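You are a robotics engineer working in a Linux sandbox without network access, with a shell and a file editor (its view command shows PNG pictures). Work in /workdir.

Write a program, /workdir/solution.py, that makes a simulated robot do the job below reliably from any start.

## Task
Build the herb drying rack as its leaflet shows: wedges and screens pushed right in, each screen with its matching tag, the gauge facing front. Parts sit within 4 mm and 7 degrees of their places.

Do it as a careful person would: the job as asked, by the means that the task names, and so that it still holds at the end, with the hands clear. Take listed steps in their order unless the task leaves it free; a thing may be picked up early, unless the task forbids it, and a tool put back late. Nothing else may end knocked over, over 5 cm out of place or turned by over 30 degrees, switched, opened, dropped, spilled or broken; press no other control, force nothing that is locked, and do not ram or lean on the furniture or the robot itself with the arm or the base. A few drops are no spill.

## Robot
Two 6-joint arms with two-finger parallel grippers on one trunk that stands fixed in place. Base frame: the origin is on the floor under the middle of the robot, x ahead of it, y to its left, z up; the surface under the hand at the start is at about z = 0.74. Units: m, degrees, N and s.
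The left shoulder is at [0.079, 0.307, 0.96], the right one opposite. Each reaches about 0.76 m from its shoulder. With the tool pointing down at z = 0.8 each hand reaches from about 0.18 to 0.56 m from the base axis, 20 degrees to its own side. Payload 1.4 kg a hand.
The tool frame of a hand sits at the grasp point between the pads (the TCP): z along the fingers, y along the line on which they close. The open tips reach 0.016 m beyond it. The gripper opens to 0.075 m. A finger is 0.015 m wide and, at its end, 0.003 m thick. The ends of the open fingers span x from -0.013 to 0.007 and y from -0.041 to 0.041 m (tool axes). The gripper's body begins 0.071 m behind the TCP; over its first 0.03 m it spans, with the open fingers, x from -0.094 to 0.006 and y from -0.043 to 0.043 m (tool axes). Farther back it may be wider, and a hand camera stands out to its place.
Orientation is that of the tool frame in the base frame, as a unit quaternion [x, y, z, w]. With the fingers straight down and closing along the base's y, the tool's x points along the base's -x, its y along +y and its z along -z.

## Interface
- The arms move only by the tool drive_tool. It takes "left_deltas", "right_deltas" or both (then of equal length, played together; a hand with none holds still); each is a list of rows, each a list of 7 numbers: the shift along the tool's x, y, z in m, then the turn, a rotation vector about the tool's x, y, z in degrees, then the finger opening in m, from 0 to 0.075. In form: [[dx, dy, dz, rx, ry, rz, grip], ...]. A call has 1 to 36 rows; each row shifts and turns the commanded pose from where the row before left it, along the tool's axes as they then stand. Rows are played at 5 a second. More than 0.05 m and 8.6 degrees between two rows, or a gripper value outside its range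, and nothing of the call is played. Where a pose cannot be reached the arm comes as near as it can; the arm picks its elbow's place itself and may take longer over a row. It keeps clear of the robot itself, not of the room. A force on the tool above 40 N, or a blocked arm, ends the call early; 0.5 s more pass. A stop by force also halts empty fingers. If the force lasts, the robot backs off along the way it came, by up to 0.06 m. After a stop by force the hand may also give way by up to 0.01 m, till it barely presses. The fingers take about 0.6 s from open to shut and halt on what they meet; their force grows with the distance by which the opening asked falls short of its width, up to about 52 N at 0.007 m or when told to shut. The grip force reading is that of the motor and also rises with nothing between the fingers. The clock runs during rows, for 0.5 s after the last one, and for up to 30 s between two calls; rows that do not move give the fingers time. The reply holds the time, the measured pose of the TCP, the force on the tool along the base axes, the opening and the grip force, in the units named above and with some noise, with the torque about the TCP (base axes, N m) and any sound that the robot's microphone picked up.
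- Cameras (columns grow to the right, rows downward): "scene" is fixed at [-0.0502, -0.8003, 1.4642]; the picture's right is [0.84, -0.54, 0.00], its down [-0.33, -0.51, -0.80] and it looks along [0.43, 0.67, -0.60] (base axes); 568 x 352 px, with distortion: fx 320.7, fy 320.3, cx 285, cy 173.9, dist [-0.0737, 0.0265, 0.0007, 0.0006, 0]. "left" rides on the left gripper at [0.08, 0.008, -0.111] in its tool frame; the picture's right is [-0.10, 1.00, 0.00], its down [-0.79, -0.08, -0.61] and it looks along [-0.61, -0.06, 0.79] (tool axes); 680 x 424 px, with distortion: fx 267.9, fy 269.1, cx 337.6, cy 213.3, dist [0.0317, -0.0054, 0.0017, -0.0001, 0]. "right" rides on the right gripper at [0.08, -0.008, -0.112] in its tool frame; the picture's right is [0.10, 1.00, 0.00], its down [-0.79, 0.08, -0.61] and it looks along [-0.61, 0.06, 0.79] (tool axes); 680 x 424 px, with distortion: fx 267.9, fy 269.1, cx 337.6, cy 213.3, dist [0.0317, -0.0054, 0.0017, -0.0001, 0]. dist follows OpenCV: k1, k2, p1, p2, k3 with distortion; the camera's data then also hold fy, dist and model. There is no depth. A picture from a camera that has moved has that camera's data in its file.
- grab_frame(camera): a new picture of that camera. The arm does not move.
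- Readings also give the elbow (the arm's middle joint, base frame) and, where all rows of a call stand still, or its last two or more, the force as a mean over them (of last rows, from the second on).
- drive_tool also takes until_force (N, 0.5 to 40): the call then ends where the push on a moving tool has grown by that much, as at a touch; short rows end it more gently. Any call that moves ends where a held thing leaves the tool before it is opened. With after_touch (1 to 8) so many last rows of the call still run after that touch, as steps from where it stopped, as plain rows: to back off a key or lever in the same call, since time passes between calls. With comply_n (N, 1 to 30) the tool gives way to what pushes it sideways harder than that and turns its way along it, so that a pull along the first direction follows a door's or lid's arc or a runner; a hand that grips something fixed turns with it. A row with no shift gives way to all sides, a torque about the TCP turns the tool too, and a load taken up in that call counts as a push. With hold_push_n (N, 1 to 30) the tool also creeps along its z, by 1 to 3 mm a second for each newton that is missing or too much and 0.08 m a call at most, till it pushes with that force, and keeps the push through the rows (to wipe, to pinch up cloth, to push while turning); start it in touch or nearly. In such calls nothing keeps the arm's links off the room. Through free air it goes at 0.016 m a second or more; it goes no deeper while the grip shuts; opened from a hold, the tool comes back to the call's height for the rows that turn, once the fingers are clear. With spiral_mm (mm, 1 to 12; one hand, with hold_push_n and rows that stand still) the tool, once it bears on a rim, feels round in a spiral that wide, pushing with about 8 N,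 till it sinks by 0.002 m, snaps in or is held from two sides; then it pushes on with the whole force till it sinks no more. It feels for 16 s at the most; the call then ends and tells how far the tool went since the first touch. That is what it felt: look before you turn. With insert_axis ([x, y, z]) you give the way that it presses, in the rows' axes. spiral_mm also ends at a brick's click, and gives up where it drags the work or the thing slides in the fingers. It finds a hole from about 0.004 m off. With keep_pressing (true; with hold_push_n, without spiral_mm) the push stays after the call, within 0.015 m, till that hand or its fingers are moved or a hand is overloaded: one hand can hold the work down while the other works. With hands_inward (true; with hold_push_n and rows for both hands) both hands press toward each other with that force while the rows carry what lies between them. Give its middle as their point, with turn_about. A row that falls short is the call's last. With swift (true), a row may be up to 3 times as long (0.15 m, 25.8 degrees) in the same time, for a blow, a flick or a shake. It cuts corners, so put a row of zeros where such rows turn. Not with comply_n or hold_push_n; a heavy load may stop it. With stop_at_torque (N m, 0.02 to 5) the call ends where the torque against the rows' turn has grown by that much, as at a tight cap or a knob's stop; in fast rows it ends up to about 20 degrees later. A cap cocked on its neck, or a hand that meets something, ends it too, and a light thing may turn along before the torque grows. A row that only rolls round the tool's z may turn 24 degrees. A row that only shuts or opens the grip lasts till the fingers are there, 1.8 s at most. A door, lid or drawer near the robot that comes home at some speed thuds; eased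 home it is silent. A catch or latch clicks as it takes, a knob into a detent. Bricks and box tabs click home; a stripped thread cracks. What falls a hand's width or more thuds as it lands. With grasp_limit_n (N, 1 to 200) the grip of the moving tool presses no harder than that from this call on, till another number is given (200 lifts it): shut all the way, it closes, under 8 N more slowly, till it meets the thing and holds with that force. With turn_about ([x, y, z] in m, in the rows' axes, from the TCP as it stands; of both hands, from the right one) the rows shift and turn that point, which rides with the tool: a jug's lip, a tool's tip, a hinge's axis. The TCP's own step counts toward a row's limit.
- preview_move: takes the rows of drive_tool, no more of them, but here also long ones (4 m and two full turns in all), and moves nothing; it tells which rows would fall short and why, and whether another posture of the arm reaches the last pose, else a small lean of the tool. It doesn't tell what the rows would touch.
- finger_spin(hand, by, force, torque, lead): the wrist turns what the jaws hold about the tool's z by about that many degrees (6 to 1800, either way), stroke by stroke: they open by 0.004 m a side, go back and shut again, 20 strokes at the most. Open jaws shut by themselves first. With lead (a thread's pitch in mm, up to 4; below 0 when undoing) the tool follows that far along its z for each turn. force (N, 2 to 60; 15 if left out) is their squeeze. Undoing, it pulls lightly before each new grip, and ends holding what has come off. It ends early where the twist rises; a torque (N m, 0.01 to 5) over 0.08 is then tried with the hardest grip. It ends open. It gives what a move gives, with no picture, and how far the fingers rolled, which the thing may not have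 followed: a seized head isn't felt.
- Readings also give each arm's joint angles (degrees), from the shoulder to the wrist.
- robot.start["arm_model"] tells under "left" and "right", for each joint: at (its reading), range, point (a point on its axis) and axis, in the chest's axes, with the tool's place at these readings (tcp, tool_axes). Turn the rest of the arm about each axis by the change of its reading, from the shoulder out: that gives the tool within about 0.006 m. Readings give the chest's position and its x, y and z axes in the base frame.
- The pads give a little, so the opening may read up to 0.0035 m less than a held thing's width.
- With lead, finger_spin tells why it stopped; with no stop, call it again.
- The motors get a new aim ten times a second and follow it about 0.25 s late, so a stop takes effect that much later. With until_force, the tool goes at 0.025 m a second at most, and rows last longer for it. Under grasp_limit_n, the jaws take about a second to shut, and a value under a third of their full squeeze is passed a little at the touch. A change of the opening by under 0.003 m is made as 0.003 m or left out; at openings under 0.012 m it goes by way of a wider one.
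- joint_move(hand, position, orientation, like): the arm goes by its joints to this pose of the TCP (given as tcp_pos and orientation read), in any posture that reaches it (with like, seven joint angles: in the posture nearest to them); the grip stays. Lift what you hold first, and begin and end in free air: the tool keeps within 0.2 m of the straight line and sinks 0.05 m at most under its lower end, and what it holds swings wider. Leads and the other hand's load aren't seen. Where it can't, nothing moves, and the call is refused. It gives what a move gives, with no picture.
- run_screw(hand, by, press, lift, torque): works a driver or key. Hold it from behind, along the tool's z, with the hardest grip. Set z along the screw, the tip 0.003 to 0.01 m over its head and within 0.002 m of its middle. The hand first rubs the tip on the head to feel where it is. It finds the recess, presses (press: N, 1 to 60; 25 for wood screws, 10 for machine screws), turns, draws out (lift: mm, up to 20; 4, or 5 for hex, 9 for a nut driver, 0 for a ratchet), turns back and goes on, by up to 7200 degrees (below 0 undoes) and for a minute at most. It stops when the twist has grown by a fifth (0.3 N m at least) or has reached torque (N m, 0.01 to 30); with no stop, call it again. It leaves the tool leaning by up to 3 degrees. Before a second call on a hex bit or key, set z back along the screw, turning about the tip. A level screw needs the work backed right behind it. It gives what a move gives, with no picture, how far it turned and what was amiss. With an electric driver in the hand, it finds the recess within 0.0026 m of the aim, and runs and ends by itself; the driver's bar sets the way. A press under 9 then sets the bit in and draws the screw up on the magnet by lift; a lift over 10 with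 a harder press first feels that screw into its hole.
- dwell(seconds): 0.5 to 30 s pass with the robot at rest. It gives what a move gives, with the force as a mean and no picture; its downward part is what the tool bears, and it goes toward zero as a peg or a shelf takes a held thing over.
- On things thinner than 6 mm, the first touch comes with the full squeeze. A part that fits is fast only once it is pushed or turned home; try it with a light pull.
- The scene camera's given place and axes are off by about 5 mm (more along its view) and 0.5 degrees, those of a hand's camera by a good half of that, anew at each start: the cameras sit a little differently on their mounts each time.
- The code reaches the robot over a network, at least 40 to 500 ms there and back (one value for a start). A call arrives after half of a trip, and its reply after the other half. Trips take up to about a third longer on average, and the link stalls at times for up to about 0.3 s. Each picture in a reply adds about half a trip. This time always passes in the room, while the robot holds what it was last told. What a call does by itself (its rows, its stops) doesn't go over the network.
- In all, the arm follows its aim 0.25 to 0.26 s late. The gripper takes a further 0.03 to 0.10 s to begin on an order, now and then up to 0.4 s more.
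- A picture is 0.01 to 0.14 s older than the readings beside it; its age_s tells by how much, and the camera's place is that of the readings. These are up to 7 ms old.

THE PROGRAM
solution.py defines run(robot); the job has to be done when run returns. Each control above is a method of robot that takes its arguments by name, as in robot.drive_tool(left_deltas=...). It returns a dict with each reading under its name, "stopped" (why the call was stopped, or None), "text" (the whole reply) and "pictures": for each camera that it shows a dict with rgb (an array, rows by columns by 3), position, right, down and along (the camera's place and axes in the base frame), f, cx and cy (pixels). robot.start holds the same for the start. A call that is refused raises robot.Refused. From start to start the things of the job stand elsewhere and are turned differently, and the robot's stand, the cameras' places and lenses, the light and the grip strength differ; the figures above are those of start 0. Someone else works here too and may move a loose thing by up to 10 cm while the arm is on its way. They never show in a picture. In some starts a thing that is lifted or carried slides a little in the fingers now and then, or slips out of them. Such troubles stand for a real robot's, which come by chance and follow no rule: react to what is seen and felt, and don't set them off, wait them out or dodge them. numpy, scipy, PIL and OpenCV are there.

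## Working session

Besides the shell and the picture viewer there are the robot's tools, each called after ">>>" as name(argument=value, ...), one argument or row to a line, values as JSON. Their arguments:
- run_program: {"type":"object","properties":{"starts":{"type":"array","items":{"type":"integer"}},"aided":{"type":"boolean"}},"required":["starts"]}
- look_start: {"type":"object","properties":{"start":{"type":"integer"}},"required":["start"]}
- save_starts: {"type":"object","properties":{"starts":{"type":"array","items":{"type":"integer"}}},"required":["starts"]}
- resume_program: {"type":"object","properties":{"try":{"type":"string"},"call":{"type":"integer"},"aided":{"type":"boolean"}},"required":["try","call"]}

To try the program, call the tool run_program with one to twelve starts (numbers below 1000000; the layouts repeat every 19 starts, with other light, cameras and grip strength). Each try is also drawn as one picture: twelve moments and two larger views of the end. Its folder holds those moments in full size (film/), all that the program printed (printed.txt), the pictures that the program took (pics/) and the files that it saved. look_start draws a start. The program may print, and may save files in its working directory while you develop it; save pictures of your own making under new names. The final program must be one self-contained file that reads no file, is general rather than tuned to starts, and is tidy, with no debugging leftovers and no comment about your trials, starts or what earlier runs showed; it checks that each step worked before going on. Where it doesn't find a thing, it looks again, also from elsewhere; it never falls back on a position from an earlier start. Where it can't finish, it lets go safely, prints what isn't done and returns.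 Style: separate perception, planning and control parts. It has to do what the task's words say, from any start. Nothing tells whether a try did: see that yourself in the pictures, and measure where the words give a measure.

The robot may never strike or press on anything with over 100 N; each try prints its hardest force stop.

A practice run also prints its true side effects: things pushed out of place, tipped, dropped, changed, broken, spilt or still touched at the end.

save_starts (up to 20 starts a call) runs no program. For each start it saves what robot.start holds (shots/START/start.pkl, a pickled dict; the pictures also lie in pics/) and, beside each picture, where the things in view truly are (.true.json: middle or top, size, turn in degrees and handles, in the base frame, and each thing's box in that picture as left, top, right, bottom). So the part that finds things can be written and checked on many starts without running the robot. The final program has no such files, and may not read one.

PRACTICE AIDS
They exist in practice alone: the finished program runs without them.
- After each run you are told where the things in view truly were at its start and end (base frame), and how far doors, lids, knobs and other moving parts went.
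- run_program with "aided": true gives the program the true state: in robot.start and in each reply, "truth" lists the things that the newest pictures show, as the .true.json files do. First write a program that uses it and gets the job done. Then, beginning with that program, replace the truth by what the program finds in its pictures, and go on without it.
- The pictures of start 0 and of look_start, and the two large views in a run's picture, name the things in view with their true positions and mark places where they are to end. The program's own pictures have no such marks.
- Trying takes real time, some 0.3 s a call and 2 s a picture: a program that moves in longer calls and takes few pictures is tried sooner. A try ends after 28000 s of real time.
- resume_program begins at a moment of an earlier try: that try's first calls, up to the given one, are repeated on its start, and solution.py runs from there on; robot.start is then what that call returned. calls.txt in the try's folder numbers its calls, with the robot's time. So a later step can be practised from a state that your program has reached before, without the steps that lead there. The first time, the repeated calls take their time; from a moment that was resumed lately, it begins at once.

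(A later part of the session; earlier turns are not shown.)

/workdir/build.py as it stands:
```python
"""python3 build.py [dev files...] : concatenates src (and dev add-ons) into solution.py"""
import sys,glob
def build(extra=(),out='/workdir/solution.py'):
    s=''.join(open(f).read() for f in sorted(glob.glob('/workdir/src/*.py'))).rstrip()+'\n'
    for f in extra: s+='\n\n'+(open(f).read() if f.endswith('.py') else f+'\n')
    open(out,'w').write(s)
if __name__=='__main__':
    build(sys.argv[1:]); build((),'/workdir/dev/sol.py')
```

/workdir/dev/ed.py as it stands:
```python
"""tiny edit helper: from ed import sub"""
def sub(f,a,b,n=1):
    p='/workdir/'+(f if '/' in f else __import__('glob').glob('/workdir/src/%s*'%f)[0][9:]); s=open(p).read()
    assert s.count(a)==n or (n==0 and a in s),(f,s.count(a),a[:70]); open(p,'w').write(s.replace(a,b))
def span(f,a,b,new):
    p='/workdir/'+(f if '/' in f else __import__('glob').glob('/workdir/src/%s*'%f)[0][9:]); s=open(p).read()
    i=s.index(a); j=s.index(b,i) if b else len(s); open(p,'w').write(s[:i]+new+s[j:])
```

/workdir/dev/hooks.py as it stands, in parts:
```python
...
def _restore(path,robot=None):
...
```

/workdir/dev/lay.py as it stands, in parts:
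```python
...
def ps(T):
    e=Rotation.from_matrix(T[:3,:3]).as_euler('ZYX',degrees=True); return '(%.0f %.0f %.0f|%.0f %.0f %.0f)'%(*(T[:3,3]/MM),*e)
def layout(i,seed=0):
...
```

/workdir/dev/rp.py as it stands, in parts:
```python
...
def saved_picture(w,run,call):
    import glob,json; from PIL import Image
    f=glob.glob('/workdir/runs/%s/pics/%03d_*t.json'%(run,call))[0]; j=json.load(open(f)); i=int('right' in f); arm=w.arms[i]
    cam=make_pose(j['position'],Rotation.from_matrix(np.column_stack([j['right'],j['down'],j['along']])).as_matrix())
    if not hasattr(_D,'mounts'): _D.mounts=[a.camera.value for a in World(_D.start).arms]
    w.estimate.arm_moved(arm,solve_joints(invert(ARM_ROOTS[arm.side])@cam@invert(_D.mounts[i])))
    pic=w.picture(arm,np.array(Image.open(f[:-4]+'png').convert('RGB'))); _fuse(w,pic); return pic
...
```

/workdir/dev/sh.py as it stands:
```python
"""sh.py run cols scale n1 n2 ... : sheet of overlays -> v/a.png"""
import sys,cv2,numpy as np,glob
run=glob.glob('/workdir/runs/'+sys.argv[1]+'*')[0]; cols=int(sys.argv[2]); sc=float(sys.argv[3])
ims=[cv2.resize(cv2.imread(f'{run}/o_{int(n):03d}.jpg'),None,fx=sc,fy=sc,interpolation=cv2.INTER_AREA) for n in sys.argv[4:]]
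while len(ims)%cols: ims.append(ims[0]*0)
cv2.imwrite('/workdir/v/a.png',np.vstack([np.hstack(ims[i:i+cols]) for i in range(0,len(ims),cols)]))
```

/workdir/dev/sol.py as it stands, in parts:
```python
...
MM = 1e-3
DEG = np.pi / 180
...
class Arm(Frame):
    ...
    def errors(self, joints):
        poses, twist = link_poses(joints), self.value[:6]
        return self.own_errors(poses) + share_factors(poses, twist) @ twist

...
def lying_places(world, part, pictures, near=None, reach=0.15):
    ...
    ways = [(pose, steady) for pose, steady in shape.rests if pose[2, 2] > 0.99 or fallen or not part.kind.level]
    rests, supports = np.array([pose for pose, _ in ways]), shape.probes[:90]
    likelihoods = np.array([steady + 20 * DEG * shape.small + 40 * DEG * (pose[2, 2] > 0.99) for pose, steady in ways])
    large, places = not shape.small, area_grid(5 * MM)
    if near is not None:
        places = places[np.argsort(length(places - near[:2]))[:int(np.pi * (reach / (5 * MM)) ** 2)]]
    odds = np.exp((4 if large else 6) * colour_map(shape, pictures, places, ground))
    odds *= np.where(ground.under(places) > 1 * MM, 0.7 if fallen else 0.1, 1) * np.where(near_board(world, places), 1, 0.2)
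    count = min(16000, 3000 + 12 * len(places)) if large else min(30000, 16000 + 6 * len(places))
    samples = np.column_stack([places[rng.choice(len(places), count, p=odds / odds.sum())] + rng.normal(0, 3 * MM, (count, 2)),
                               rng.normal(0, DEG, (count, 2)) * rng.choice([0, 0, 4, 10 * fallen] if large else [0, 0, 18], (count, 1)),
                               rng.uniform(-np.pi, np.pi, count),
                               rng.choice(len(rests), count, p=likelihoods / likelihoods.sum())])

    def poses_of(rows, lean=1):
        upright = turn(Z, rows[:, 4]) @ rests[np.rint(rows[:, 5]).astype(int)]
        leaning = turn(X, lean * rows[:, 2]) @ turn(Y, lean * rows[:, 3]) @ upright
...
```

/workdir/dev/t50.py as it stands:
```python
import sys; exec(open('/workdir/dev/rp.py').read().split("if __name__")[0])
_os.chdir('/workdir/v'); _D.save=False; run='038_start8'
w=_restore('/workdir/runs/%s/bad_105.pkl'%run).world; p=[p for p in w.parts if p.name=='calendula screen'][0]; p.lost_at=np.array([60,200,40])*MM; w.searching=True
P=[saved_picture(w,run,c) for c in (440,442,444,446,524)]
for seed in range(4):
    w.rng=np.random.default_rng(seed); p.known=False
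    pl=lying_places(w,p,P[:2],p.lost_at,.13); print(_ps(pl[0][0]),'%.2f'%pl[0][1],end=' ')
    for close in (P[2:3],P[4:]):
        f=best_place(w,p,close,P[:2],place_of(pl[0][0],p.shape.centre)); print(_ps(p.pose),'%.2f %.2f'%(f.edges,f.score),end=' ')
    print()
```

```bash
cd /workdir; ls runs/038_start8/pics | grep png | tr '\n' ' ' | cut -c1-1500 | sed 's/.png//g;s/_left/l/g;s/_right/r/g'; ls runs/038_start8/pics | grep png | sort -n | tail -3
```

```text
000l 000r 000_scene 004l 005r 008r 010l 014r 016l 020r 022r 025l 028r 031l 034l 037r 040r 043r 046r 049r 051r 054r 057r 061l 073l 077l 079r 093l 095r 098r 1002r 1005r 1007r 1009l 1011l 1013r 1015l 1017l 1019l 1022r 1024l 1026l 1028l 1030r 1032l 1034l 1036l 112l 115r 119l 130l 133l 135r 153l 157l 160r 172r 177r 180l 182l 192r 194l 216r 217r 219l 234r 236l 242r 248r 253r 255l 261l 266r 269r 272r 306r 309r 317r 320r 327r 330r 337r 342r 343r 345l 350l 354r 358r 362r 405r 409r 415r 417r 419l 434r 437r 440l 447l 449l 451r 456r 458r 463l 467l 470l 478l 489l 492l 494l 496_l
1032_left.png
1034_left.png
1036_left.png
```

```bash
cd /workdir/dev; export OMP_NUM_THREADS=1 OPENBLAS_NUM_THREADS=1; python3 - <<'E'
from ed import *
sub('dev/rp.py',"f=glob.glob('/workdir/runs/%s/pics/%03d_*t.json'%(run,call))[0]","f=sorted(glob.glob('/workdir/runs/%s/pics/*t.json'%run),key=lambda f:int(_os.path.basename(f).split('_')[0]))[call+1]")
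sub('dev/t50.py',"(440,442,444,446,524)","(89,90,91,92,129)")
E
python3 t50.py
```

```text
(55.1 226.5 6.0|-0.1 5.0 0.2) 0.63 (54.8 225.8 6.0|-0.4 5.6 0.2) 0.92 1.23 (54.3 225.5 7.0|-0.1 5.5 0.1) 0.89 1.17 
(54.4 226.8 6.2|-0.4 5.3 -0.0) 0.62 (78.3 225.8 2.9|179.3 -5.6 0.9) 0.52 0.75 (54.9 226.2 5.8|-0.0 5.4 0.3) 0.91 1.20 
(54.6 226.4 6.4|-0.6 5.0 -0.5) 0.62 (56.0 225.7 4.5|-0.3 5.6 0.1) 0.87 1.18 (54.9 226.2 5.7|-0.0 5.4 0.3) 0.91 1.19 
(54.7 226.1 6.4|-0.7 5.3 -0.2) 0.63 (54.9 225.8 5.9|-0.4 5.6 0.2) 0.92 1.23 (55.3 226.5 5.0|-0.0 5.4 0.4) 0.87 1.17 
```

```bash
cd /workdir/dev; python3 - <<'E'
from ed import *
sub('46',"min(16000, 3000 + 12 * len(places))","min(16000, 3000 + 7000 * fallen + 12 * len(places))")
E
cd ..; cat > lg <<'E'
#!/bin/bash
# medium log: lg RUN from to [extra grep -v]
awk -v a=$2 -v b=$3 '{c=substr($2,2)+0} c>=a && c<=b' /workdir/runs/$1/log.txt | grep -v "park\|-> \|LEAN\|${4:-zzzz}" | cut -c7-${W:-170} | sed 's/trim \[[^]]*\]//; s/  */ /g; s/\[ /[/g; s/-0\.0\b/0/g; s/\b0\.0\b/0/g'
E
chmod +x lg; ./lg 038_start4 232 300 "settle\|glide\|travel\|sits_r\|SEATED\|recover" | head -50; ./lg 038_start4 560 640 "travel\|sits_r\|SEATED"
```

```text
c239 pic 52 right OK 0.78 wedw 0.74/0.5/261
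c239 ==== STEP left wedge
c239 plan wedge None
c239 !! Setback no way was found to handle the wedge
c242 locate wedge [left wedge]
c242 search wedge
c242 scan 0.1300
c244 pic 53 right OK 1.50 
c246 pic 54 right OK 0.97 
c246 find wedge 0.1300
c246 examine wedge (121.6 -448.8 -5.4|-169.3 0 -90.0)
c248 pic 55 right OK 1.36 
c250 pic 56 right OK 0.92 
c250 plan wedge None
c250 !! Setback no way was found to handle the wedge
c253 locate wedge [left wedge]
c253 search wedge
c253 scan 0.1300
c255 pic 57 right OK 0.83 
c257 pic 58 right OK 0.89 
c257 find wedge 0.1300
c257 examine wedge (121.4 -448.3 -6.1|-169.0 7.1 -86.2)
c259 pic 59 right OK 1.08 
c261 pic 60 right OK 1.02 
c261 plan wedge None
c261 !! Setback no way was found to handle the wedge
c264 locate wedge [left wedge]
c264 search wedge
c264 scan 0.1300
c266 pic 61 right OK 0.96 
c268 pic 62 right OK 1.06 
c268 find wedge 0.1300
c268 examine wedge (121.5 -447.8 -5.4|-169.3 0 -90.0)
c270 pic 63 right OK 1.31 
c272 pic 64 right OK 1.03 
c272 plan wedge None
c272 !! Setback no way was found to handle the wedge
c275 locate wedge [left wedge]
c275 search wedge
c275 scan 0.1300
c277 pic 65 right OK 1.33 
c279 pic 66 right OK 1.16 
c279 find wedge 0.1300
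c279 examine wedge (121.7 -448.6 -5.4|-168.3 0 -90.0)
c281 pic 67 right OK 1.59 
c283 pic 68 right OK 1.41 
c283 plan wedge r24 c5.07 (131.2 -459.8 8.2|8.9 -25.0 0) > (-135.1 87.1 20.2|-10.3 -25.0 0) short 0
c283 take wedge
c286 pic 69 right OK 1.04 wedw 0.92/0.8/359
c291 width 22.8 force 54
c562 pic 120 left OK 0.87 cals 0.74/0.1/1162
c564 pic 121 right OK 0.85 cals 0.69/0.4/943
c564 ==== STEP calendula tag
c564 plan calendula tag l4 c0.92 (-115.0 397.3 36.6|-90.4 -0.2 0) > (7.4 44.7 122.1|-90.1 -0.1 5.0) short 0
c564 take calendula tag
c569 pic 122 left OK 1.07 calt 0.75/0.2/206
c570 settle err [1. 0.6 1.5] f [-0.6, 0.4, 0.4] 
c576 settle err [0.8 -0.6 0.5] f [0.2, 0.8, 0] 
c577 width 3.2 force 54
c578 settle err [-0.1 -0.1 -1.4] f [0, 1.4, -0.5] 
c579 pic 123 left OK 1.13 calt 0.63/0/88
c580 pic 124 left OK 1.12 calt 0.60/0.1/88
c580 insert calendula tag
c581 observe 
c582 pic 125 left OK 0.92 calt 0.57/0.4/88
c583 pic 126 left OK 0.95 calt 0.58/0.4/88
c586 pic 127 right OK 0.96 calt 0.83/0.4/258
c586 seek 
c588 settle err [0.4 0.1 1.1] f [4.4, -4.4, 1.0] rem 20.1/12 side [0.1 -0.4 -0. 0.2 -0.4 0. ]
c589 settle err [0.1 -0.6 0.5] f [0.9, -0.9, 0.1] rem 15.0/12 side [0.2 -0.4 -0. 0.2 -0.4 0. ]
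c590 glide err [-0.8 -0.1 -5.7] f [1.5, -2.3, 0.8] rem 3.5/12 side [-1.2 -0.3 0. -1.1 -0.3 -0. ]
c591 pic 128 right OK 0.95 calt 0.74/0.4/175
c591 advance 
c592 glide err [-2.1 0.9 -1.7] f [4.9, -4.5, 1.6] rem -1.4/12 side [-2.7 0.7 -0. -2.8 0.7 -0.1]
c593 pic 129 right OK 0.87 calt 0.15/0.2/267
c593 ERR calen [11.8 -0.8 -4. ] tilt 0/8
c593 back_out 
c594 settle err [-0. 0.8 -1.3] f [-1.2, 2.1, -1.1] rem 17.7/12 side [-12.6 1.3 -0. -12.7 1.3 -0. ]
c594 !! Setback the calendula tag has missed its seat
c594 recover 
c598 pic 130 right OK 0.91 cals 0.79/0.5/964 calt 0.52/0/61
c598 plan calendula tag l4 c0.50 (6.1 47.6 140.0|-89.6 0 4.1) > (8.7 46.0 122.6|-90.4 0.2 0.4) short 0
c598 insert calendula tag
c600 observe 
c601 pic 131 left OK 0.92 calt 0.38/0.3/92
c602 pic 132 left OK 0.95 calt 0.36/0.3/92
c605 pic 133 right OK 0.85 calt 0.72/0.4/228
c605 in hand moved [0.9 0. 1.3 -0.1 0.2 -0.1]
c605 seek 
c613 settle err [0.4 0.3 -0.8] f [-3.5, 2.4, -1.5] rem 18.1/12 side [0.7 0.6 -0. 0.7 0.6 -0. ]
c622 settle err [-2.1 -0.9 -0.4] f [5.8, -4.7, 1.2] rem 14.2/12 side [-1.7 -0.2 -0. -1.7 -0.2 0. ]
c623 glide err [-8.1 1.6 -3.3] f [6.9, -5.1, 1.8] rem 6.4/12 side [-9. 1.8 -0.1 -9. 1.8 0. ]
c624 pic 134 right OK 0.73 cals 0.02/0.5/985 calt 0.86/0.6/239
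c624 ERR calen [2.1 -0.2 -5.9] tilt 0/12
c624 back_out 
c633 settle FAILED err [7.3 -5.8 1.6] f [-5.2, 4.2, -2.0] rem 19.8/12 side [-0.4 -4.2 0. -0.5 -4.2 -0.1]
c634 !! Setback the left hand doesn't get to its place
c634 recover 
c638 pic 135 right OK 0.87 cals 0.71/0.1/1020 calt -0.29/0.4/101
c638 plan calendula tag l4 c2.40 (9.1 42.2 144.3|-90.8 -0.6 0.7) > (6.9 45.9 124.3|-90.7 0 5.2) short 0
c638 insert calendula tag
c639 observe 
c640 pic 136 left OK 0.92 calt 0.39/0.4/92
c640 in hand moved [-1.1 -0. -0.6 0.1 0.1 0.4]
```

```bash
cd /workdir/dev; export OMP_NUM_THREADS=1 OPENBLAS_NUM_THREADS=1; ls ../runs/038_start4 | grep "bad\|ck_0[34]" | tr '\n' ' '; cat > /tmp/q.py <<'E'
import sys; exec(open('/workdir/dev/rp.py').read().split("if __name")[0])
for n in sys.argv[2:]:
    w=_restore('/workdir/runs/%s/bad_%03d.pkl'%(sys.argv[1],int(n))).world
    for a in w.arms: print(n,a.side,a.joints/DEG,a.value[:3]/MM,a.value[6:12]/DEG,a.errors(a.joints)/DEG)
E
python3 /tmp/q.py 038_start4 131; grep -A15 "board (" ../runs/038_start4/log.txt | grep wedge | head -2 | cut -c1-150; cd ..; python3 dev/sh.py 038_start4 2 0.7 127 128 129 134
```

```text
bad_046.pkl bad_131.pkl bad_132.pkl bad_136.pkl bad_137.pkl bad_158.pkl bad_159.pkl bad_172.pkl bad_173.pkl bad_174.pkl bad_175.pkl ck_03_c168.pkl ck_04_c239.pkl 131 left [-36.7  60.4 -58.4  82.8   3.3  57.7] [12.2  0.3 -5.2] [ 1.4  0.3 -0.3  3.9 -3.2 -0.9] [ 2.   5.2 -8.7  7.6 -3.  -0.2]
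131 right [-35.7  -7.5  20.8  41.8  18.1 -18.6] [-10.9   0.1   1.8] [-0.  -0.1  0.7 -3.4  0.5 -3.5] [-1.6 -2.4  1.8 -1.9  1.6 -4.6]
   29 c42     wedge             True (-131.0 -50.5 0.1|-113.8 0.1 -0.1) truth c42 d=[-1.8 -2.1  0.1] yaw 64 (est -206) tilt 0
   29 c42     wedge             True (122.1 -448.8 -5.3|-170.1 -0.1 -90.0) truth c42 d=[ 0.9 -1.4 -0.2] yaw 8 (est -262) tilt 90
```

View /workdir/v/a.png

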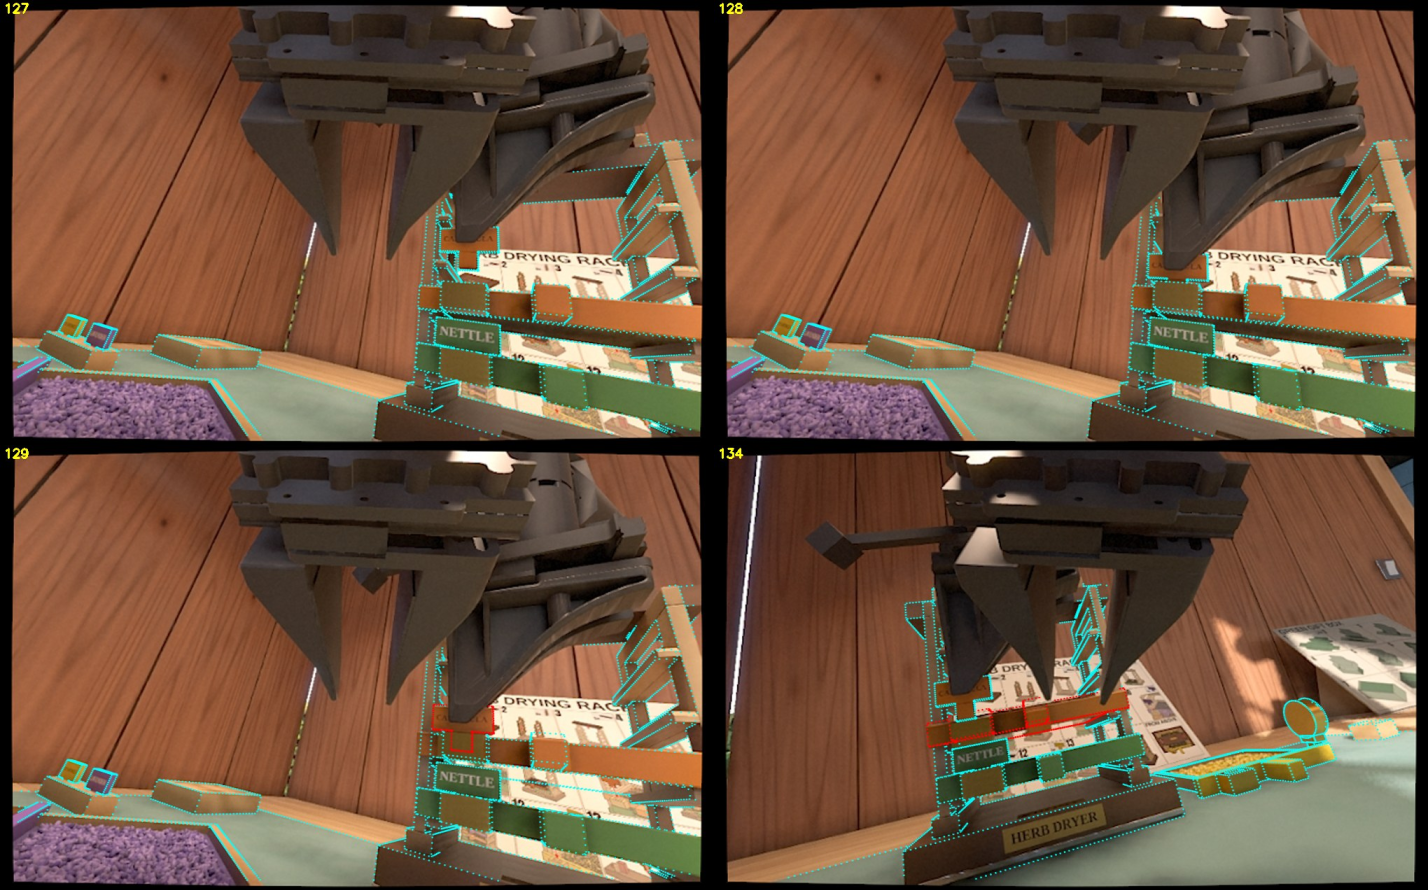

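```bash
cd /workdir; python3 build.py; cat dev/g1.py; ./lg 038_start9 560 660 "travel\|sits_r\|SEATED\|settle" | head -75
```

```text
from lay import *
def show(tr):
    out=[]
    while tr:
        out.append('%s%d %s>%s%s'%(tr.arm.side[0],tr.grip.width/MM,ps(tr.source.pose@tr.grip.tool@turn(Y,np.pi)).split('|')[1][:-1],ps(tr.target.pose@tr.grip.tool@turn(Y,np.pi)).split('|')[1][:-1],' short' if tr.target.short else ''))
        if not tr.target.seat: out.append('AIR' if tr.target.in_air else 'down z%.0f'%tr.target.pose[2,2])
        tr=tr.onward
    return ' | '.join(out)
if __name__=='__main__':
  for i in map(int,sys.argv[2:]):
    w=layout(i,int(sys.argv[1]))
    for seat in w.seats:
        t0=time.time()
        cands=[p for p in w.parts if p.kind is seat.kind and p.seat is None]
        plans=[(plan_transfer(w,p,seat),p) for p in cands]; plans=[x for x in plans if x[0]]
        tr,p=min(plans,key=lambda x:x[0].cost) if plans else (None,cands[0])
        p.value=seat_pose(w,seat); p.seat=seat; seat.part=p
        if len(sys.argv)==3 or tr is None or tr.onward or tr.cost>1.7: print('%2d %-14s %.0fs'%(i,seat.name[:14],time.time()-t0),'NONE' if tr is None else 'c%.1f '%tr.cost+show(tr),flush=True)
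c560 pic 111 left OK 0.82 calt 0.66/-0.1/298
c562 pic 112 right OK 0.84 calt 0.50/-0.1/115
c564 pic 113 right OK 0.87 calt 0.45/-0.2/98
c566 pic 114 right OK 0.83 calt 0.31/-0.2/84
c566 seek 
c571 glide err [0.3 0.1 0.7] f [-0.2, 1.4, 1.1] rem 9.7/12 side [0.6 0.4 -0. 0.6 0.4 -0. ]
c572 pic 115 right OK 0.82 calt 0.38/-0.1/88
c573 stir err [-2.8 2.6 -7.7] f [0.8, -0.9, -0.7] rem 1.2/12 side [-3.6 2.7 -0.2 -3.5 2.7 0. ]
c574 pic 116 right OK 0.79 calt 0.66/-0.2/47
c574 in hand moved [2.8 -0. -3.6 0. -0.2 0. ]
c574 ERR calen [-5.7 -2.4 0.1] tilt 1/1 calen [-0.8 -3.8 0.3] tilt 0/0
c574 back_out 
c576 !! Setback the calendula tag has missed its seat
c576 recover 
c580 pic 117 right OK 0.73 cals 0.43/0.6/1098 calt 0.23/-0.6/71
c580 ERR calen [-0.5 -2.9 0.9] tilt 0/0
c580 plan calendula tag l36 c0.50 (1.5 46.0 137.5|-0.8 -53.4 1.7) > (5.0 43.3 120.3|-0.3 -54.4 0.1) short 0
c580 insert calendula tag
c582 observe 
c583 pic 118 left OK 0.76 calt 0.52/-0.2/305
c583 ERR calen [-4.6 0.2 0.4] tilt 1/1
c584 pic 119 left OK 0.75 calt 0.47/-0.1/305
c584 ERR calen [-4.6 0.1 0.4] tilt 1/1
c586 pic 120 right OK 0.80 calt 0.42/-0.2/125
c586 in hand moved [-2.6 0.1 4.2 -0.4 0.3 -0.3]
c588 pic 121 right OK 0.82 calt 0.21/0/131
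c590 pic 122 right OK 0.83 calt 0.13/0.1/138
c590 !! Setback the calendula tag isn't seen in the hand
c590 recover 
c594 pic 123 right OK 0.86 cals 0.58/0.5/780 calt 0.09/0/79
c594 plan calendula tag l36 c2.00 (5.0 44.4 138.7|-0.6 -54.2 0.3) > (0.2 46.3 118.6|0.3 -55.3 -0.9) short 0
c594 insert calendula tag
c596 observe 
c597 pic 124 left OK 0.85 calt 0.68/-0.1/300
c599 pic 125 right OK 0.79 calt 0.47/0.1/190
c601 pic 126 right OK 0.89 calt 0.45/0/125
c603 pic 127 right OK 0.79 calt 0.67/0.2/145
c603 seek 
c609 glide err [-2.2 0.5 -2.4] f [-0.1, 0, 0.7] rem 6.6/12 side [-2.2 0.3 -0. -2.2 0.3 0. ]
c610 pic 128 right OK 0.79 calt 0.65/0.5/96
c610 advance 
c611 glide err [-1.2 0.4 -0.1] f [1.0, -1.6, 0.4] rem -0.1/12 side [-1.3 0.2 0. -1.3 0.2 0. ]
c612 pic 129 right OK 0.77 calt 0.52/0.7/60
c613 glide err [-2.1 0.9 -3.7] f [0.7, -1.5, 2.2] rem -3.7/12 side [-2.5 0.8 -0.1 -2.3 0.8 -0. ]
c614 relax err [0.5 0.3 1.1] f [1.8, -2.8, 0.5] rem -2.6/12 side [-1.7 1.1 -0.1 -1.6 1.1 -0. ]
c617 pic 130 left OK 0.81 calt 0.66/-0.2/256
c619 pic 131 right OK 0.83 cals 0.64/0.6/1039
c619 plan push calendula screen l14 c0.18 (-7.1 3.0 92.8|-0.8 -75.0 0.3) > (1.9 0.3 92.9|0 -75.0 0) short 0
c619 push_home calendula screen
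c624 pic 132 left OK 0.82 cals 0.76/-0.1/1224
c633 width 15.1 force 58
c634 pic 133 left OK 0.83 cals 0.78/-0.2/1251
c634 in hand moved [-0.4 0.2 2.3 0.1 -0.1 0.2]
c635 glide err [-0.1 0.3 0.7] f [-1.5, 2.3, 0.7] rem 8.1/101 side [0. -0. 0.9 0.4 -0. 1.3]
c635 advance 
c636 glide err [-0.5 -0.4 3.1] f [-1.0, 1.1, -0.1] rem 1.6/101 side [0.1 -2. 4.3 0. -2. 3.8]
c637 glide err [-0.2 -1. 2.8] f [-1.9, 1.2, 0.1] rem 0.2/101 side [0.2 -0.9 4.3 0. -0.9 3.5]
c638 glide err [0.4 -1.3 2.7] f [-3.0, 1.0, 0.4] rem -0.4/101 side [0.2 -1.1 4. 0. -1.1 2.8]
c639 relax err [-1.2 -1. -1.6] f [-1.8, 1.2, 0.4] rem 0.2/101 side [0.2 -1.3 0.8 0. -1.3 0.5]
c642 pic 134 left OK 0.86 cals 0.78/-0.1/1188
c645 pic 135 left OK 0.75 racb 0.35/-0.3/382 cals 0.77/0.4/1428
c647 pic 136 left OK 0.86 calt 0.53/-0.1/308
c649 pic 137 left OK 0.71 topb -0.26/0.7/310 calt 0.24/-0.2/313
c651 pic 138 left OK 0.85 calt 0.56/0/231
c653 pic 139 left OK 0.73 racb 0.15/-0.3/253 nett 0.17/0.7/148 calt 0.47/-0.1/341
c653 !! Setback the calendula tag isn't seen in its seat
c653 recover 
c656 locate calendula tag [calendula tag]
c658 pic 140 left OK 0.84 calt 0.40/0.8/238
c660 pic 141 left OK 0.81 calt 0.60/0/250
c660 ==== STEP lavender screen
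c660 plan lavender screen r14 c0.54 (-138.7 205.0 15.9|-0.1 -65.0 0.2) > (-1.5 -0.1 140.0|0.1 -65.0 0) short 0
c660 take lavender screen
```

```bash
cd /workdir; python3 dev/sh.py 038_start9 2 0.7 111 122 136 139; grep -n -A32 "^PAINTS\|^# Paints" src/20_shapes.py | head -40; sed -n '/^class Picture/,/^def match_scores/p' src/42_picture.py
```

```text
class Picture:
    """A hand camera's picture.  pose is where it was taken from, free marks what the arms don't hide."""

    def __init__(self, rgb, lens, arm, free):
        self.lens, self.arm, self.free = lens, arm, free
        self.light = np.maximum(lens.straighten((rgb.astype(np.float32) / 255) ** GAMMA), 0)
        self.pose = arm.camera.pose
        self.matched, self.fits = False, {}
        self._maps = {}

    def edge_offsets(self, pixels, normals, sigma):
        """How far across from each pixel the picture has an edge, and how sure that is (0 to 1)."""
        across = np.arange(-int(3 * sigma) - 2, int(3 * sigma) + 2.1, 0.5)
        along = np.linspace(-2, 2, 3)
        grid = (pixels[:, None, None] + across[:, None, None] * normals[:, None, None]
                + along[:, None] * (normals[:, ::-1] * (-1, 1))[:, None, None]).astype(np.float32)
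        grid = grid.reshape(len(pixels), -1, 2)
        profile = cv2.remap(self.light, grid, None, cv2.INTER_LINEAR, borderMode=cv2.BORDER_REPLICATE)
        profile = profile.reshape(len(pixels), len(across), len(along), 3).mean(2)
        level = profile.mean((1, 2), keepdims=True) + DARK_FLOOR
        contrast = colour_contrast((profile[:, 4:] - profile[:, :-4]) / level / GAMMA)
        before, here, after = contrast[:, :-2], contrast[:, 1:-1], contrast[:, 2:]
        peak = (here >= before) & (here > after)
        places = across[3:-3] + peak * 0.25 * (before - after) / np.minimum(before - 2 * here + after, -1e-9)
        weights = peak * edge_strength(here) * np.exp(-0.5 * (places / sigma) ** 2)
        total = weights.sum(1)
        return (weights * places).sum(1) / (total + 1e-9), total / (total + 0.15)

    def shows(self, points):
        """Whether points, in the board's frame, fall on free pixels."""
        return self.free.take(self.lens.cells(transform(invert(self.pose), points)))

    @cached_property
    def _thin_edges(self):
        """The pixels on thinned edges: their flat indices, strengths and directions."""
        logs = cv2.GaussianBlur(np.log(self.light + DARK_FLOOR) / GAMMA, (0, 0), 0.7)
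        grey = logs.mean(2, keepdims=True)
        channels = np.concatenate([grey, 2 * (logs - grey)], 2)
        du, dv = (cv2.Sobel(channels, cv2.CV_32F, *order, scale=0.3) for order in ((1, 0), (0, 1)))
        uu, vv, uv = (np.einsum("ijk,ijk->ij", a, b) for a, b in ((du, du), (dv, dv), (du, dv)))
        contrast, angle = np.sqrt(np.hypot(uu - vv, 2 * uv)), 0.5 * np.arctan2(2 * uv, uu - vv)
        rows, columns = np.indices(angle.shape, np.float32)
        strength = edge_strength(contrast) * self.free
        for sign in (1, -1):
            beside = cv2.remap(contrast, columns + sign * np.cos(angle), rows + sign * np.sin(angle), cv2.INTER_LINEAR)
            strength[contrast < beside] = 0
        indices = np.flatnonzero(strength)
        return indices, strength.take(indices), angle.take(indices)

    def edge_evidence(self, bins, points, sigma):
        """For points in the camera's axes, the log odds of an edge of some direction near each,
        against the clutter around."""
        step = map_step(sigma)
        if sigma not in self._maps:
            indices, strength, angle = self._thin_edges
            floor, free, edges, maps = 0.03 / sigma, coarser(self.free, step) > 0.9, np.zeros(self.free.shape, np.float32), []
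            for direction in np.arange(EDGE_BINS) * np.pi / EDGE_BINS:
                edges.put(indices, strength * np.exp(11 * (np.cos(2 * (angle - direction)) - 1)))
                near, around = blurred(edges, sigma, step), blurred(edges, 8 + 3 * sigma, step)
                maps.append(packed(np.log((floor + near) / (floor + around)) * free))
            self._maps[sigma] = np.array(maps)
        maps = self._maps[sigma]
        return maps.take(bins * maps[0].size + self.lens.cells(points, step)) * np.float32(EVIDENCE_UNIT)

    @cached_property
    def _hsv(self):
        return cv2.cvtColor(coarser(self.light, 2) ** np.float32(1 / GAMMA), cv2.COLOR_RGB2HSV)

    def paint_evidence(self, paint, points, sigma, spot=False):
        """For points in the camera's axes, from -1 to 1, whether they have a paint's colour.  For a
        mere spot of it, wide stretches of that colour count for little."""
        step, key = max(2, map_step(sigma)), (paint, sigma, spot)
        if key not in self._maps:
            hue, hue_tolerance, saturation, saturation_tolerance = PAINTS[paint]
            hues, saturations, values = cv2.split(self._hsv)
            off = np.square(np.square(((hues - hue + 180) % 360 - 180) / hue_tolerance))
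            off += np.square(np.square((saturations - saturation) / saturation_tolerance))
            evidence = (2 / (1 + off) - 1) * np.clip((values - 0.03) / 0.07, 0, 1) * coarser(self.free, 2)
            evidence[(evidence < 0) & (values > WASHED_OUT * values.max())] *= 0.15
            if spot:
                evidence -= np.clip(1.5 * blurred(np.maximum(evidence, 0), 16, 1) - 0.4, 0, 1) * (evidence > 0)
            self._maps[key] = packed(blurred(evidence, sigma / 2, step // 2) * (coarser(self.free, step) > 0.9))
        return self._maps[key].take(self.lens.cells(points, step)) * np.float32(EVIDENCE_UNIT)


def edge_geometry(lens, camera, edges):
    """For edge samples in the board's frame: pixels, normals in the picture, how each sample moves
    along its normal with a twist of its body, and pixels per metre across and along the edge."""
    local = edges.moved(invert(camera))
    depth = np.maximum(local.points[:, 2:], 1e-3)
    slopes = local.points[:, :2] / depth
    tangents = (local.ways[:, :2] - slopes * local.ways[:, 2:]) * lens.focal / depth
    normals = unit(tangents)[:, ::-1] * (-1, 1)
    pushes = np.column_stack([normals, -(normals * slopes).sum(1)]) * lens.focal / depth @ camera[:3, :3].T
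    return (lens.pixels(local.points), normals, np.hstack([pushes, np.cross(edges.points, pushes)]),
            length(pushes), length(tangents))


def edge_weights(trust, lines, across_scale, along_pixels):
    """Weights of edge samples, such that a whole line counts no more than its model is worth."""
    weights = trust * np.minimum(along_pixels / 3, 1) / 0.5 ** 2
    line_variance = 0.25 ** 2 + (0.2 * MM * across_scale) ** 2
    return weights / (1 + 0.5 * line_variance * np.bincount(lines, weights)[lines])


def edge_information(lens, camera, edges, rows, weights):
    """The matrix that takes edge offsets to the pull on a body's twist.  Glare and blur make things look
    a little larger or smaller than they are, so size is allowed to tell only so much about distance."""
    middle = edges.points.mean(0)
    sight, size = middle - camera[:3, 3], max(length(edges.points - middle).mean(), 3 * MM)
    swelling = rows[:, :3] @ sight * length(sight) * SIZE_DOUBT / (lens.focal * size)
    weighted = rows.T * weights
    return weighted - np.outer(weighted @ swelling, weights * swelling) / (1 + weights @ swelling ** 2)


def edge_equations(picture, camera, body, edges, sigma):
    """The normal equations for the twist that would lay edges of a body on those of a picture."""
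    edges = edges.moved(body.pose)
    pixels, normals, rows, across, along = edge_geometry(picture.lens, camera, edges)
    offsets, trust = picture.edge_offsets(pixels, normals, sigma)
    weights = edge_weights(trust, edges.labels, across, along * body.shape.spacing) / max(1, sigma) ** 2
    pulls = edge_information(picture.lens, camera, edges, rows, weights)
    return pulls @ rows, pulls @ offsets


def applied(matrices, vectors):
    """Each of many matrices times each of many vectors, with the components on the last axis."""
    products = matrices.reshape(-1, vectors.shape[1]).astype(np.float32) @ vectors.T.astype(np.float32)
    return np.swapaxes(products.reshape(len(matrices), -1, len(vectors)), 1, 2)


def match_scores(shape, poses, picture, sigma, hidden=(False, False)):
```

View /workdir/v/a.png

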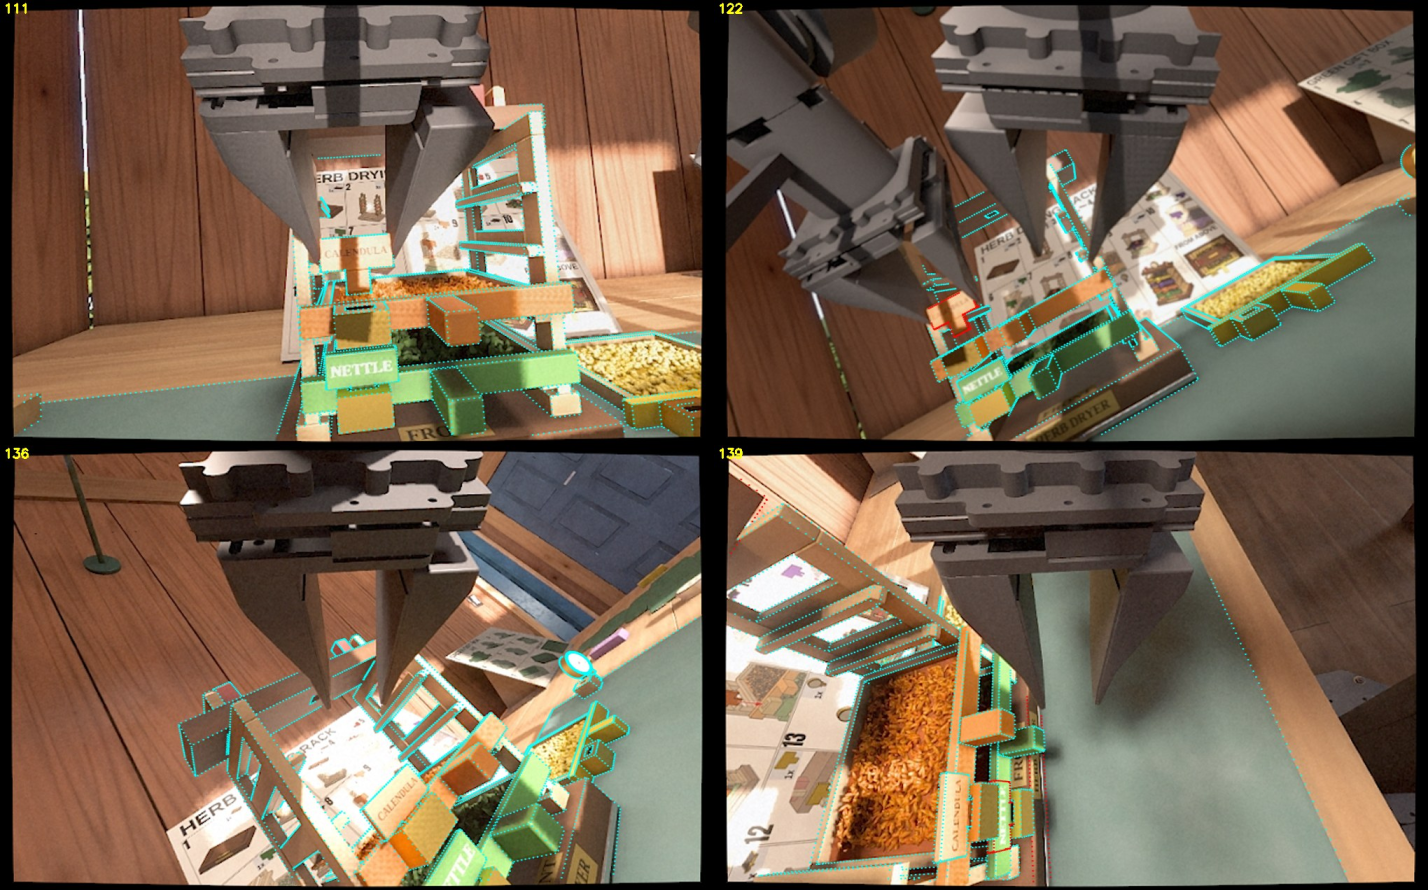

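```bash
cd /workdir/dev; export OMP_NUM_THREADS=1 OPENBLAS_NUM_THREADS=1; cat lay.py | head -40; python3 - <<'E'
from ed import *
sub('dev/g1.py',"    w=layout(i,int(sys.argv[1]))\n","""    w=layout(i,int(sys.argv[1])); import os; b=float(os.environ.get('B4',0))
    for a in w.arms: a.value=a.value.copy(); a.value[9]=b*DEG; a.value[0]+=4.2*b*MM; a.value[2]-=0.77*b*MM
""")
sub('dev/g1.py',"or tr.onward or tr.cost>1.7:","or tr.cost>float(os.environ.get('COST',1.7)):")
E
(B4=5 COST=4.3 timeout 560 python3 g1.py 0 $(seq 0 18) > /tmp/a.log 2>&1 & B4=-5 COST=4.3 timeout 560 python3 g1.py 0 $(seq 0 18) > /tmp/b.log 2>&1; wait); cut -c1-150 /tmp/a.log; echo; cut -c1-150 /tmp/b.log
```

```text
"""true layouts as worlds"""
import json,pickle,time,sys,numpy as np
import sol as S; from sol import *
BO=[(0.452,-0.122,-5),(0.406,-0.108,0),(0.435,-0.058,5),(0.495,-0.036,0),(0.472,0.011,-2),(0.509,-0.094,-2),(0.437,-0.032,0),(0.428,-0.138,-1),(0.481,-0.069,-5),(0.481,-0.048,-6),(0.405,0.048,2),(0.452,-0.074,3),(0.381,-0.126,-5),(0.473,-0.136,-4),(0.445,0.069,1),(0.402,-0.023,0),(0.399,-0.049,6),(0.484,-0.04,-7),(0.414,0,-6)]
def ps(T):
    e=Rotation.from_matrix(T[:3,:3]).as_euler('ZYX',degrees=True); return '(%.0f %.0f %.0f|%.0f %.0f %.0f)'%(*(T[:3,3]/MM),*e)
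def layout(i,seed=0):
    rng=np.random.default_rng(seed); w=World(pickle.load(open(f'/workdir/shots/{i}/start.pkl','rb'))); w.rng=rng
    B=make_pose([BO[i][0],BO[i][1],0.752])@turn(Z,BO[i][2]*DEG); w.robot.value=invert(B); w.searching=False
    if seed:
        for a in w.arms: a.value=a.value+JOINT_ERROR_SPREAD*rng.normal(size=24)
    T={}
    for c in ['scene','left','right']:
        for t in json.load(open(f'/workdir/shots/{i}/pics/000_{c}.true.json'))['things']: T[(t['name'],tuple(t['centre']))]=t
    T=list(T.values()); used={}
    for p in w.parts:
        k=used[p.name]=used.get(p.name,-1)+1; p.known=True
        ts=[t for t in T if p.name in t['name']]
        if 'frame' in p.name or 'tag' in p.name: p.value=HOLDER_POSES[p.name][k]; continue
        if k>=len(ts):
            print('missing',i,p.name); p.value=shift_mm(*{'wedge':(-50,-330,0),'calendula screen':(82,205,0),'lavender screen':(-78,205,0),'chamomile screen':(82,-205,0)}[p.name]); continue
        t=ts[k]; yaw=(t['yaw']+90-BO[i][2])*DEG; R=turn(Z,yaw+(np.pi/2 if p.name in('top bar','wedge') and 0 else 0))
        if p.name=='top bar': R=turn(Z,yaw)
        if p.name=='wedge': R=turn(Z,yaw+np.pi/2)@turn(X,t['tilt']*DEG)
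        if p.name=='gauge' and t['tilt']: R=R@turn(X,t['tilt']*DEG)
        c=place_of(invert(B),np.array(t['centre'])); p.value=make_pose(c)@R@make_pose(-p.shape.centre)
        if not(p.name=='gauge' and abs(t['centre'][2]-0.788)<0.001): p.value=Ground(w,p).dropped(p.shape.probes,p.value[None])[0]
    return w
 1 left wedge     2s NONE

 1 left wedge     2s NONE
```

```bash
cd /workdir; grep -A15 "board (" runs/037_start1/log.txt | grep wedge | head -2 | cut -c1-150; grep "plan wedge" runs/037_start1/log.txt | cut -c1-170; cd dev; python3 - <<'E'
from lay import *
w=layout(1)
for p in w.parts:
    if p.name=='wedge': print(ps(p.pose))
E
cd ..; ./db
```

```text
   32 c42     wedge             True (-127.1 -425.7 -0.3|-113.0 -0.1 0.3) truth c42 d=[-8.4 -3.3 -0.2] yaw 67 (est -203) tilt 0
   32 c42     wedge             True (-183.3 -335.1 -5.2|146.2 0.1 -90.1) truth c42 d=[-8.9 -1.2 -0.1] yaw -32 (est 56) tilt 90
   66 c132  plan wedge r13 c0.70 (-127.3 -412.5 23.8|-23.0 -25.3 -0.1) > (70.9 -41.4 244.6|0.0 -24.8 -0.3) short 19
   66 c132  plan wedge r13 c1.20 (-183.3 -356.8 5.8|-123.8 5.1 0.1) > (65.1 -41.5 238.4|2.7 -84.8 -2.8) short 19
   76 c209  plan wedge r13 c2.86 (-187.0 -362.9 4.4|-123.2 35.1 0.1) > (-57.4 101.9 25.2|27.7 -55.0 -0.0) short 0
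   81 c239  plan wedge r14 c0.77 (-51.6 107.9 24.3|116.3 24.9 0.0) > (73.7 39.2 245.1|-90.0 25.0 0.1) short 19
(-195 -356 -5|148 0 90)
(-127 -425 -0|-113 0 0)
CK=None;STEPS=14;pass
```

```bash
cd /workdir; for r in runs/0{2,3}*_start1 runs/*_start20; do [ -f $r/log.txt ] && echo $r $(grep -A15 "board (" $r/log.txt | grep "wedge" | head -2 | cut -c32-80); done; grep -o '"name": "wedge[^}]*' shots/1/pics/*.true.json | cut -c1-170; grep -n "STAND\b" src/50_space.py; sed -n 1,36p src/50_space.py
```

```text
runs/029_start1 True (-183.4 -334.8 -4.0|146.6 -0.5 -89.1) truth True (-127.1 -425.8 -0.2|-113.6 -0.0 0.2) truth
runs/033_start1 True (-183.2 -335.2 -5.0|147.1 1.3 -90.4) truth True (75.8 -45.9 220.2|-91.0 -0.4 1.8) truth c18
runs/034_start1
runs/035_start1 True (-127.0 -425.8 -0.1|-112.7 0.1 0.1) truth c True (-183.4 -335.0 -5.0|146.3 0.0 -90.1) truth
runs/036_start1
runs/037_start1 True (-127.1 -425.7 -0.3|-113.0 -0.1 0.3) truth True (-183.3 -335.1 -5.2|146.2 0.1 -90.1) truth
shots/1/pics/000_left.true.json:"name": "wedge key", "centre": [0.217, -0.454, 0.747], "size": [0.037, 0.014, 0.024], "yaw": -32.0, "tilt": 90, "foot_top_z": [0.74, 0.754
shots/1/pics/000_left.true.json:"name": "wedge key", "centre": [0.279, -0.533, 0.764], "size": [0.037, 0.014, 0.024], "yaw": 67.0, "tilt": 0, "foot_top_z": [0.752, 0.776]
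shots/1/pics/000_right.true.json:"name": "wedge key", "centre": [0.217, -0.454, 0.747], "size": [0.037, 0.014, 0.024], "yaw": -32.0, "tilt": 90, "foot_top_z": [0.74, 0.75
shots/1/pics/000_right.true.json:"name": "wedge key", "centre": [0.279, -0.533, 0.764], "size": [0.037, 0.014, 0.024], "yaw": 67.0, "tilt": 0, "foot_top_z": [0.752, 0.776
shots/1/pics/000_scene.true.json:"name": "wedge key", "centre": [0.217, -0.454, 0.747], "size": [0.037, 0.014, 0.024], "yaw": -32.0, "tilt": 90, "foot_top_z": [0.74, 0.75
shots/1/pics/000_scene.true.json:"name": "wedge key", "centre": [0.279, -0.533, 0.764], "size": [0.037, 0.014, 0.024], "yaw": 67.0, "tilt": 0, "foot_top_z": [0.752, 0.776
19:STAND = np.array([block((-100, 159), 860, (775, 853))[0], block((-200, 40), 140, (0, 2000))[0]])
99:        self.solids, self.stand = Solids([(np.eye(4), TABLE), *placed, LEAFLET]), Solids([(world.robot.pose, STAND)])
# ==================================================================================================
# Planning: clearances and paths
# ==================================================================================================

AMPLE = 40 * MM             # clearances are not told apart beyond this
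TRAVEL_CLEARANCE = 15 * MM
TRAVEL_HEIGHT = 45 * MM
TRAVEL_ROOM = 2 * DEG
SELF_CLEARANCE = 15 * MM
STEEPEST_TRAY = 20 * DEG
BATCH = 100                 # postures that are worked on at once

# The surroundings, with a margin for how they vary: in the board's frame the table, the wall on the
# left and the other things on the right, then the leaning leaflet; in the robot's frame its stand.
TABLE = np.array([block((-260, 900), 3000, (-200, -BOARD_THICKNESS))[0], block(3000, (570, 900), 3000)[0],
                  block((-200, 300), (-900, -590), (-50, 22))[0]])
LEAFLET = shift_mm(200, -45, -BOARD_THICKNESS) @ turn(Y, 33 * DEG), np.array([block((0, 200), (-850, 300), (0, 340))[0]])
UNEXPLORED = np.array([block((-230, 260), 1100, (-50, 60))[0]])
STAND = np.array([block((-100, 159), 860, (775, 853))[0], block((-200, 40), 140, (0, 2000))[0]])
STAND_MARGIN = 20 * MM      # which the robot keeps by itself with all but its cameras

FINGER_SLACK = np.clip(-FINGER_POINTS[:, 2] * 0.03, 0, None)
MOVING_SPHERES = SPHERE_LINKS >= 2
ROOT_SPHERES = np.flatnonzero(SPHERE_LINKS <= 1)
HAND_SPHERES = np.flatnonzero(SPHERE_LINKS == 6)
HAND_OUTLINE = np.vstack([box_corners(HAND_BODY), both_fingers(finger_corners(FINGER_SECTIONS), 10 * MM)])


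def batches(rows):
    return np.array_split(rows, 1 + len(rows) // BATCH)


def hand_spheres(opening):
    """Centres and radii, in the tool's axes, that cover a hand."""
    spheres = ARM_SPHERES[6]
    return (np.vstack([both_fingers(FINGER_POINTS, opening), spheres[:, :3]]),
```

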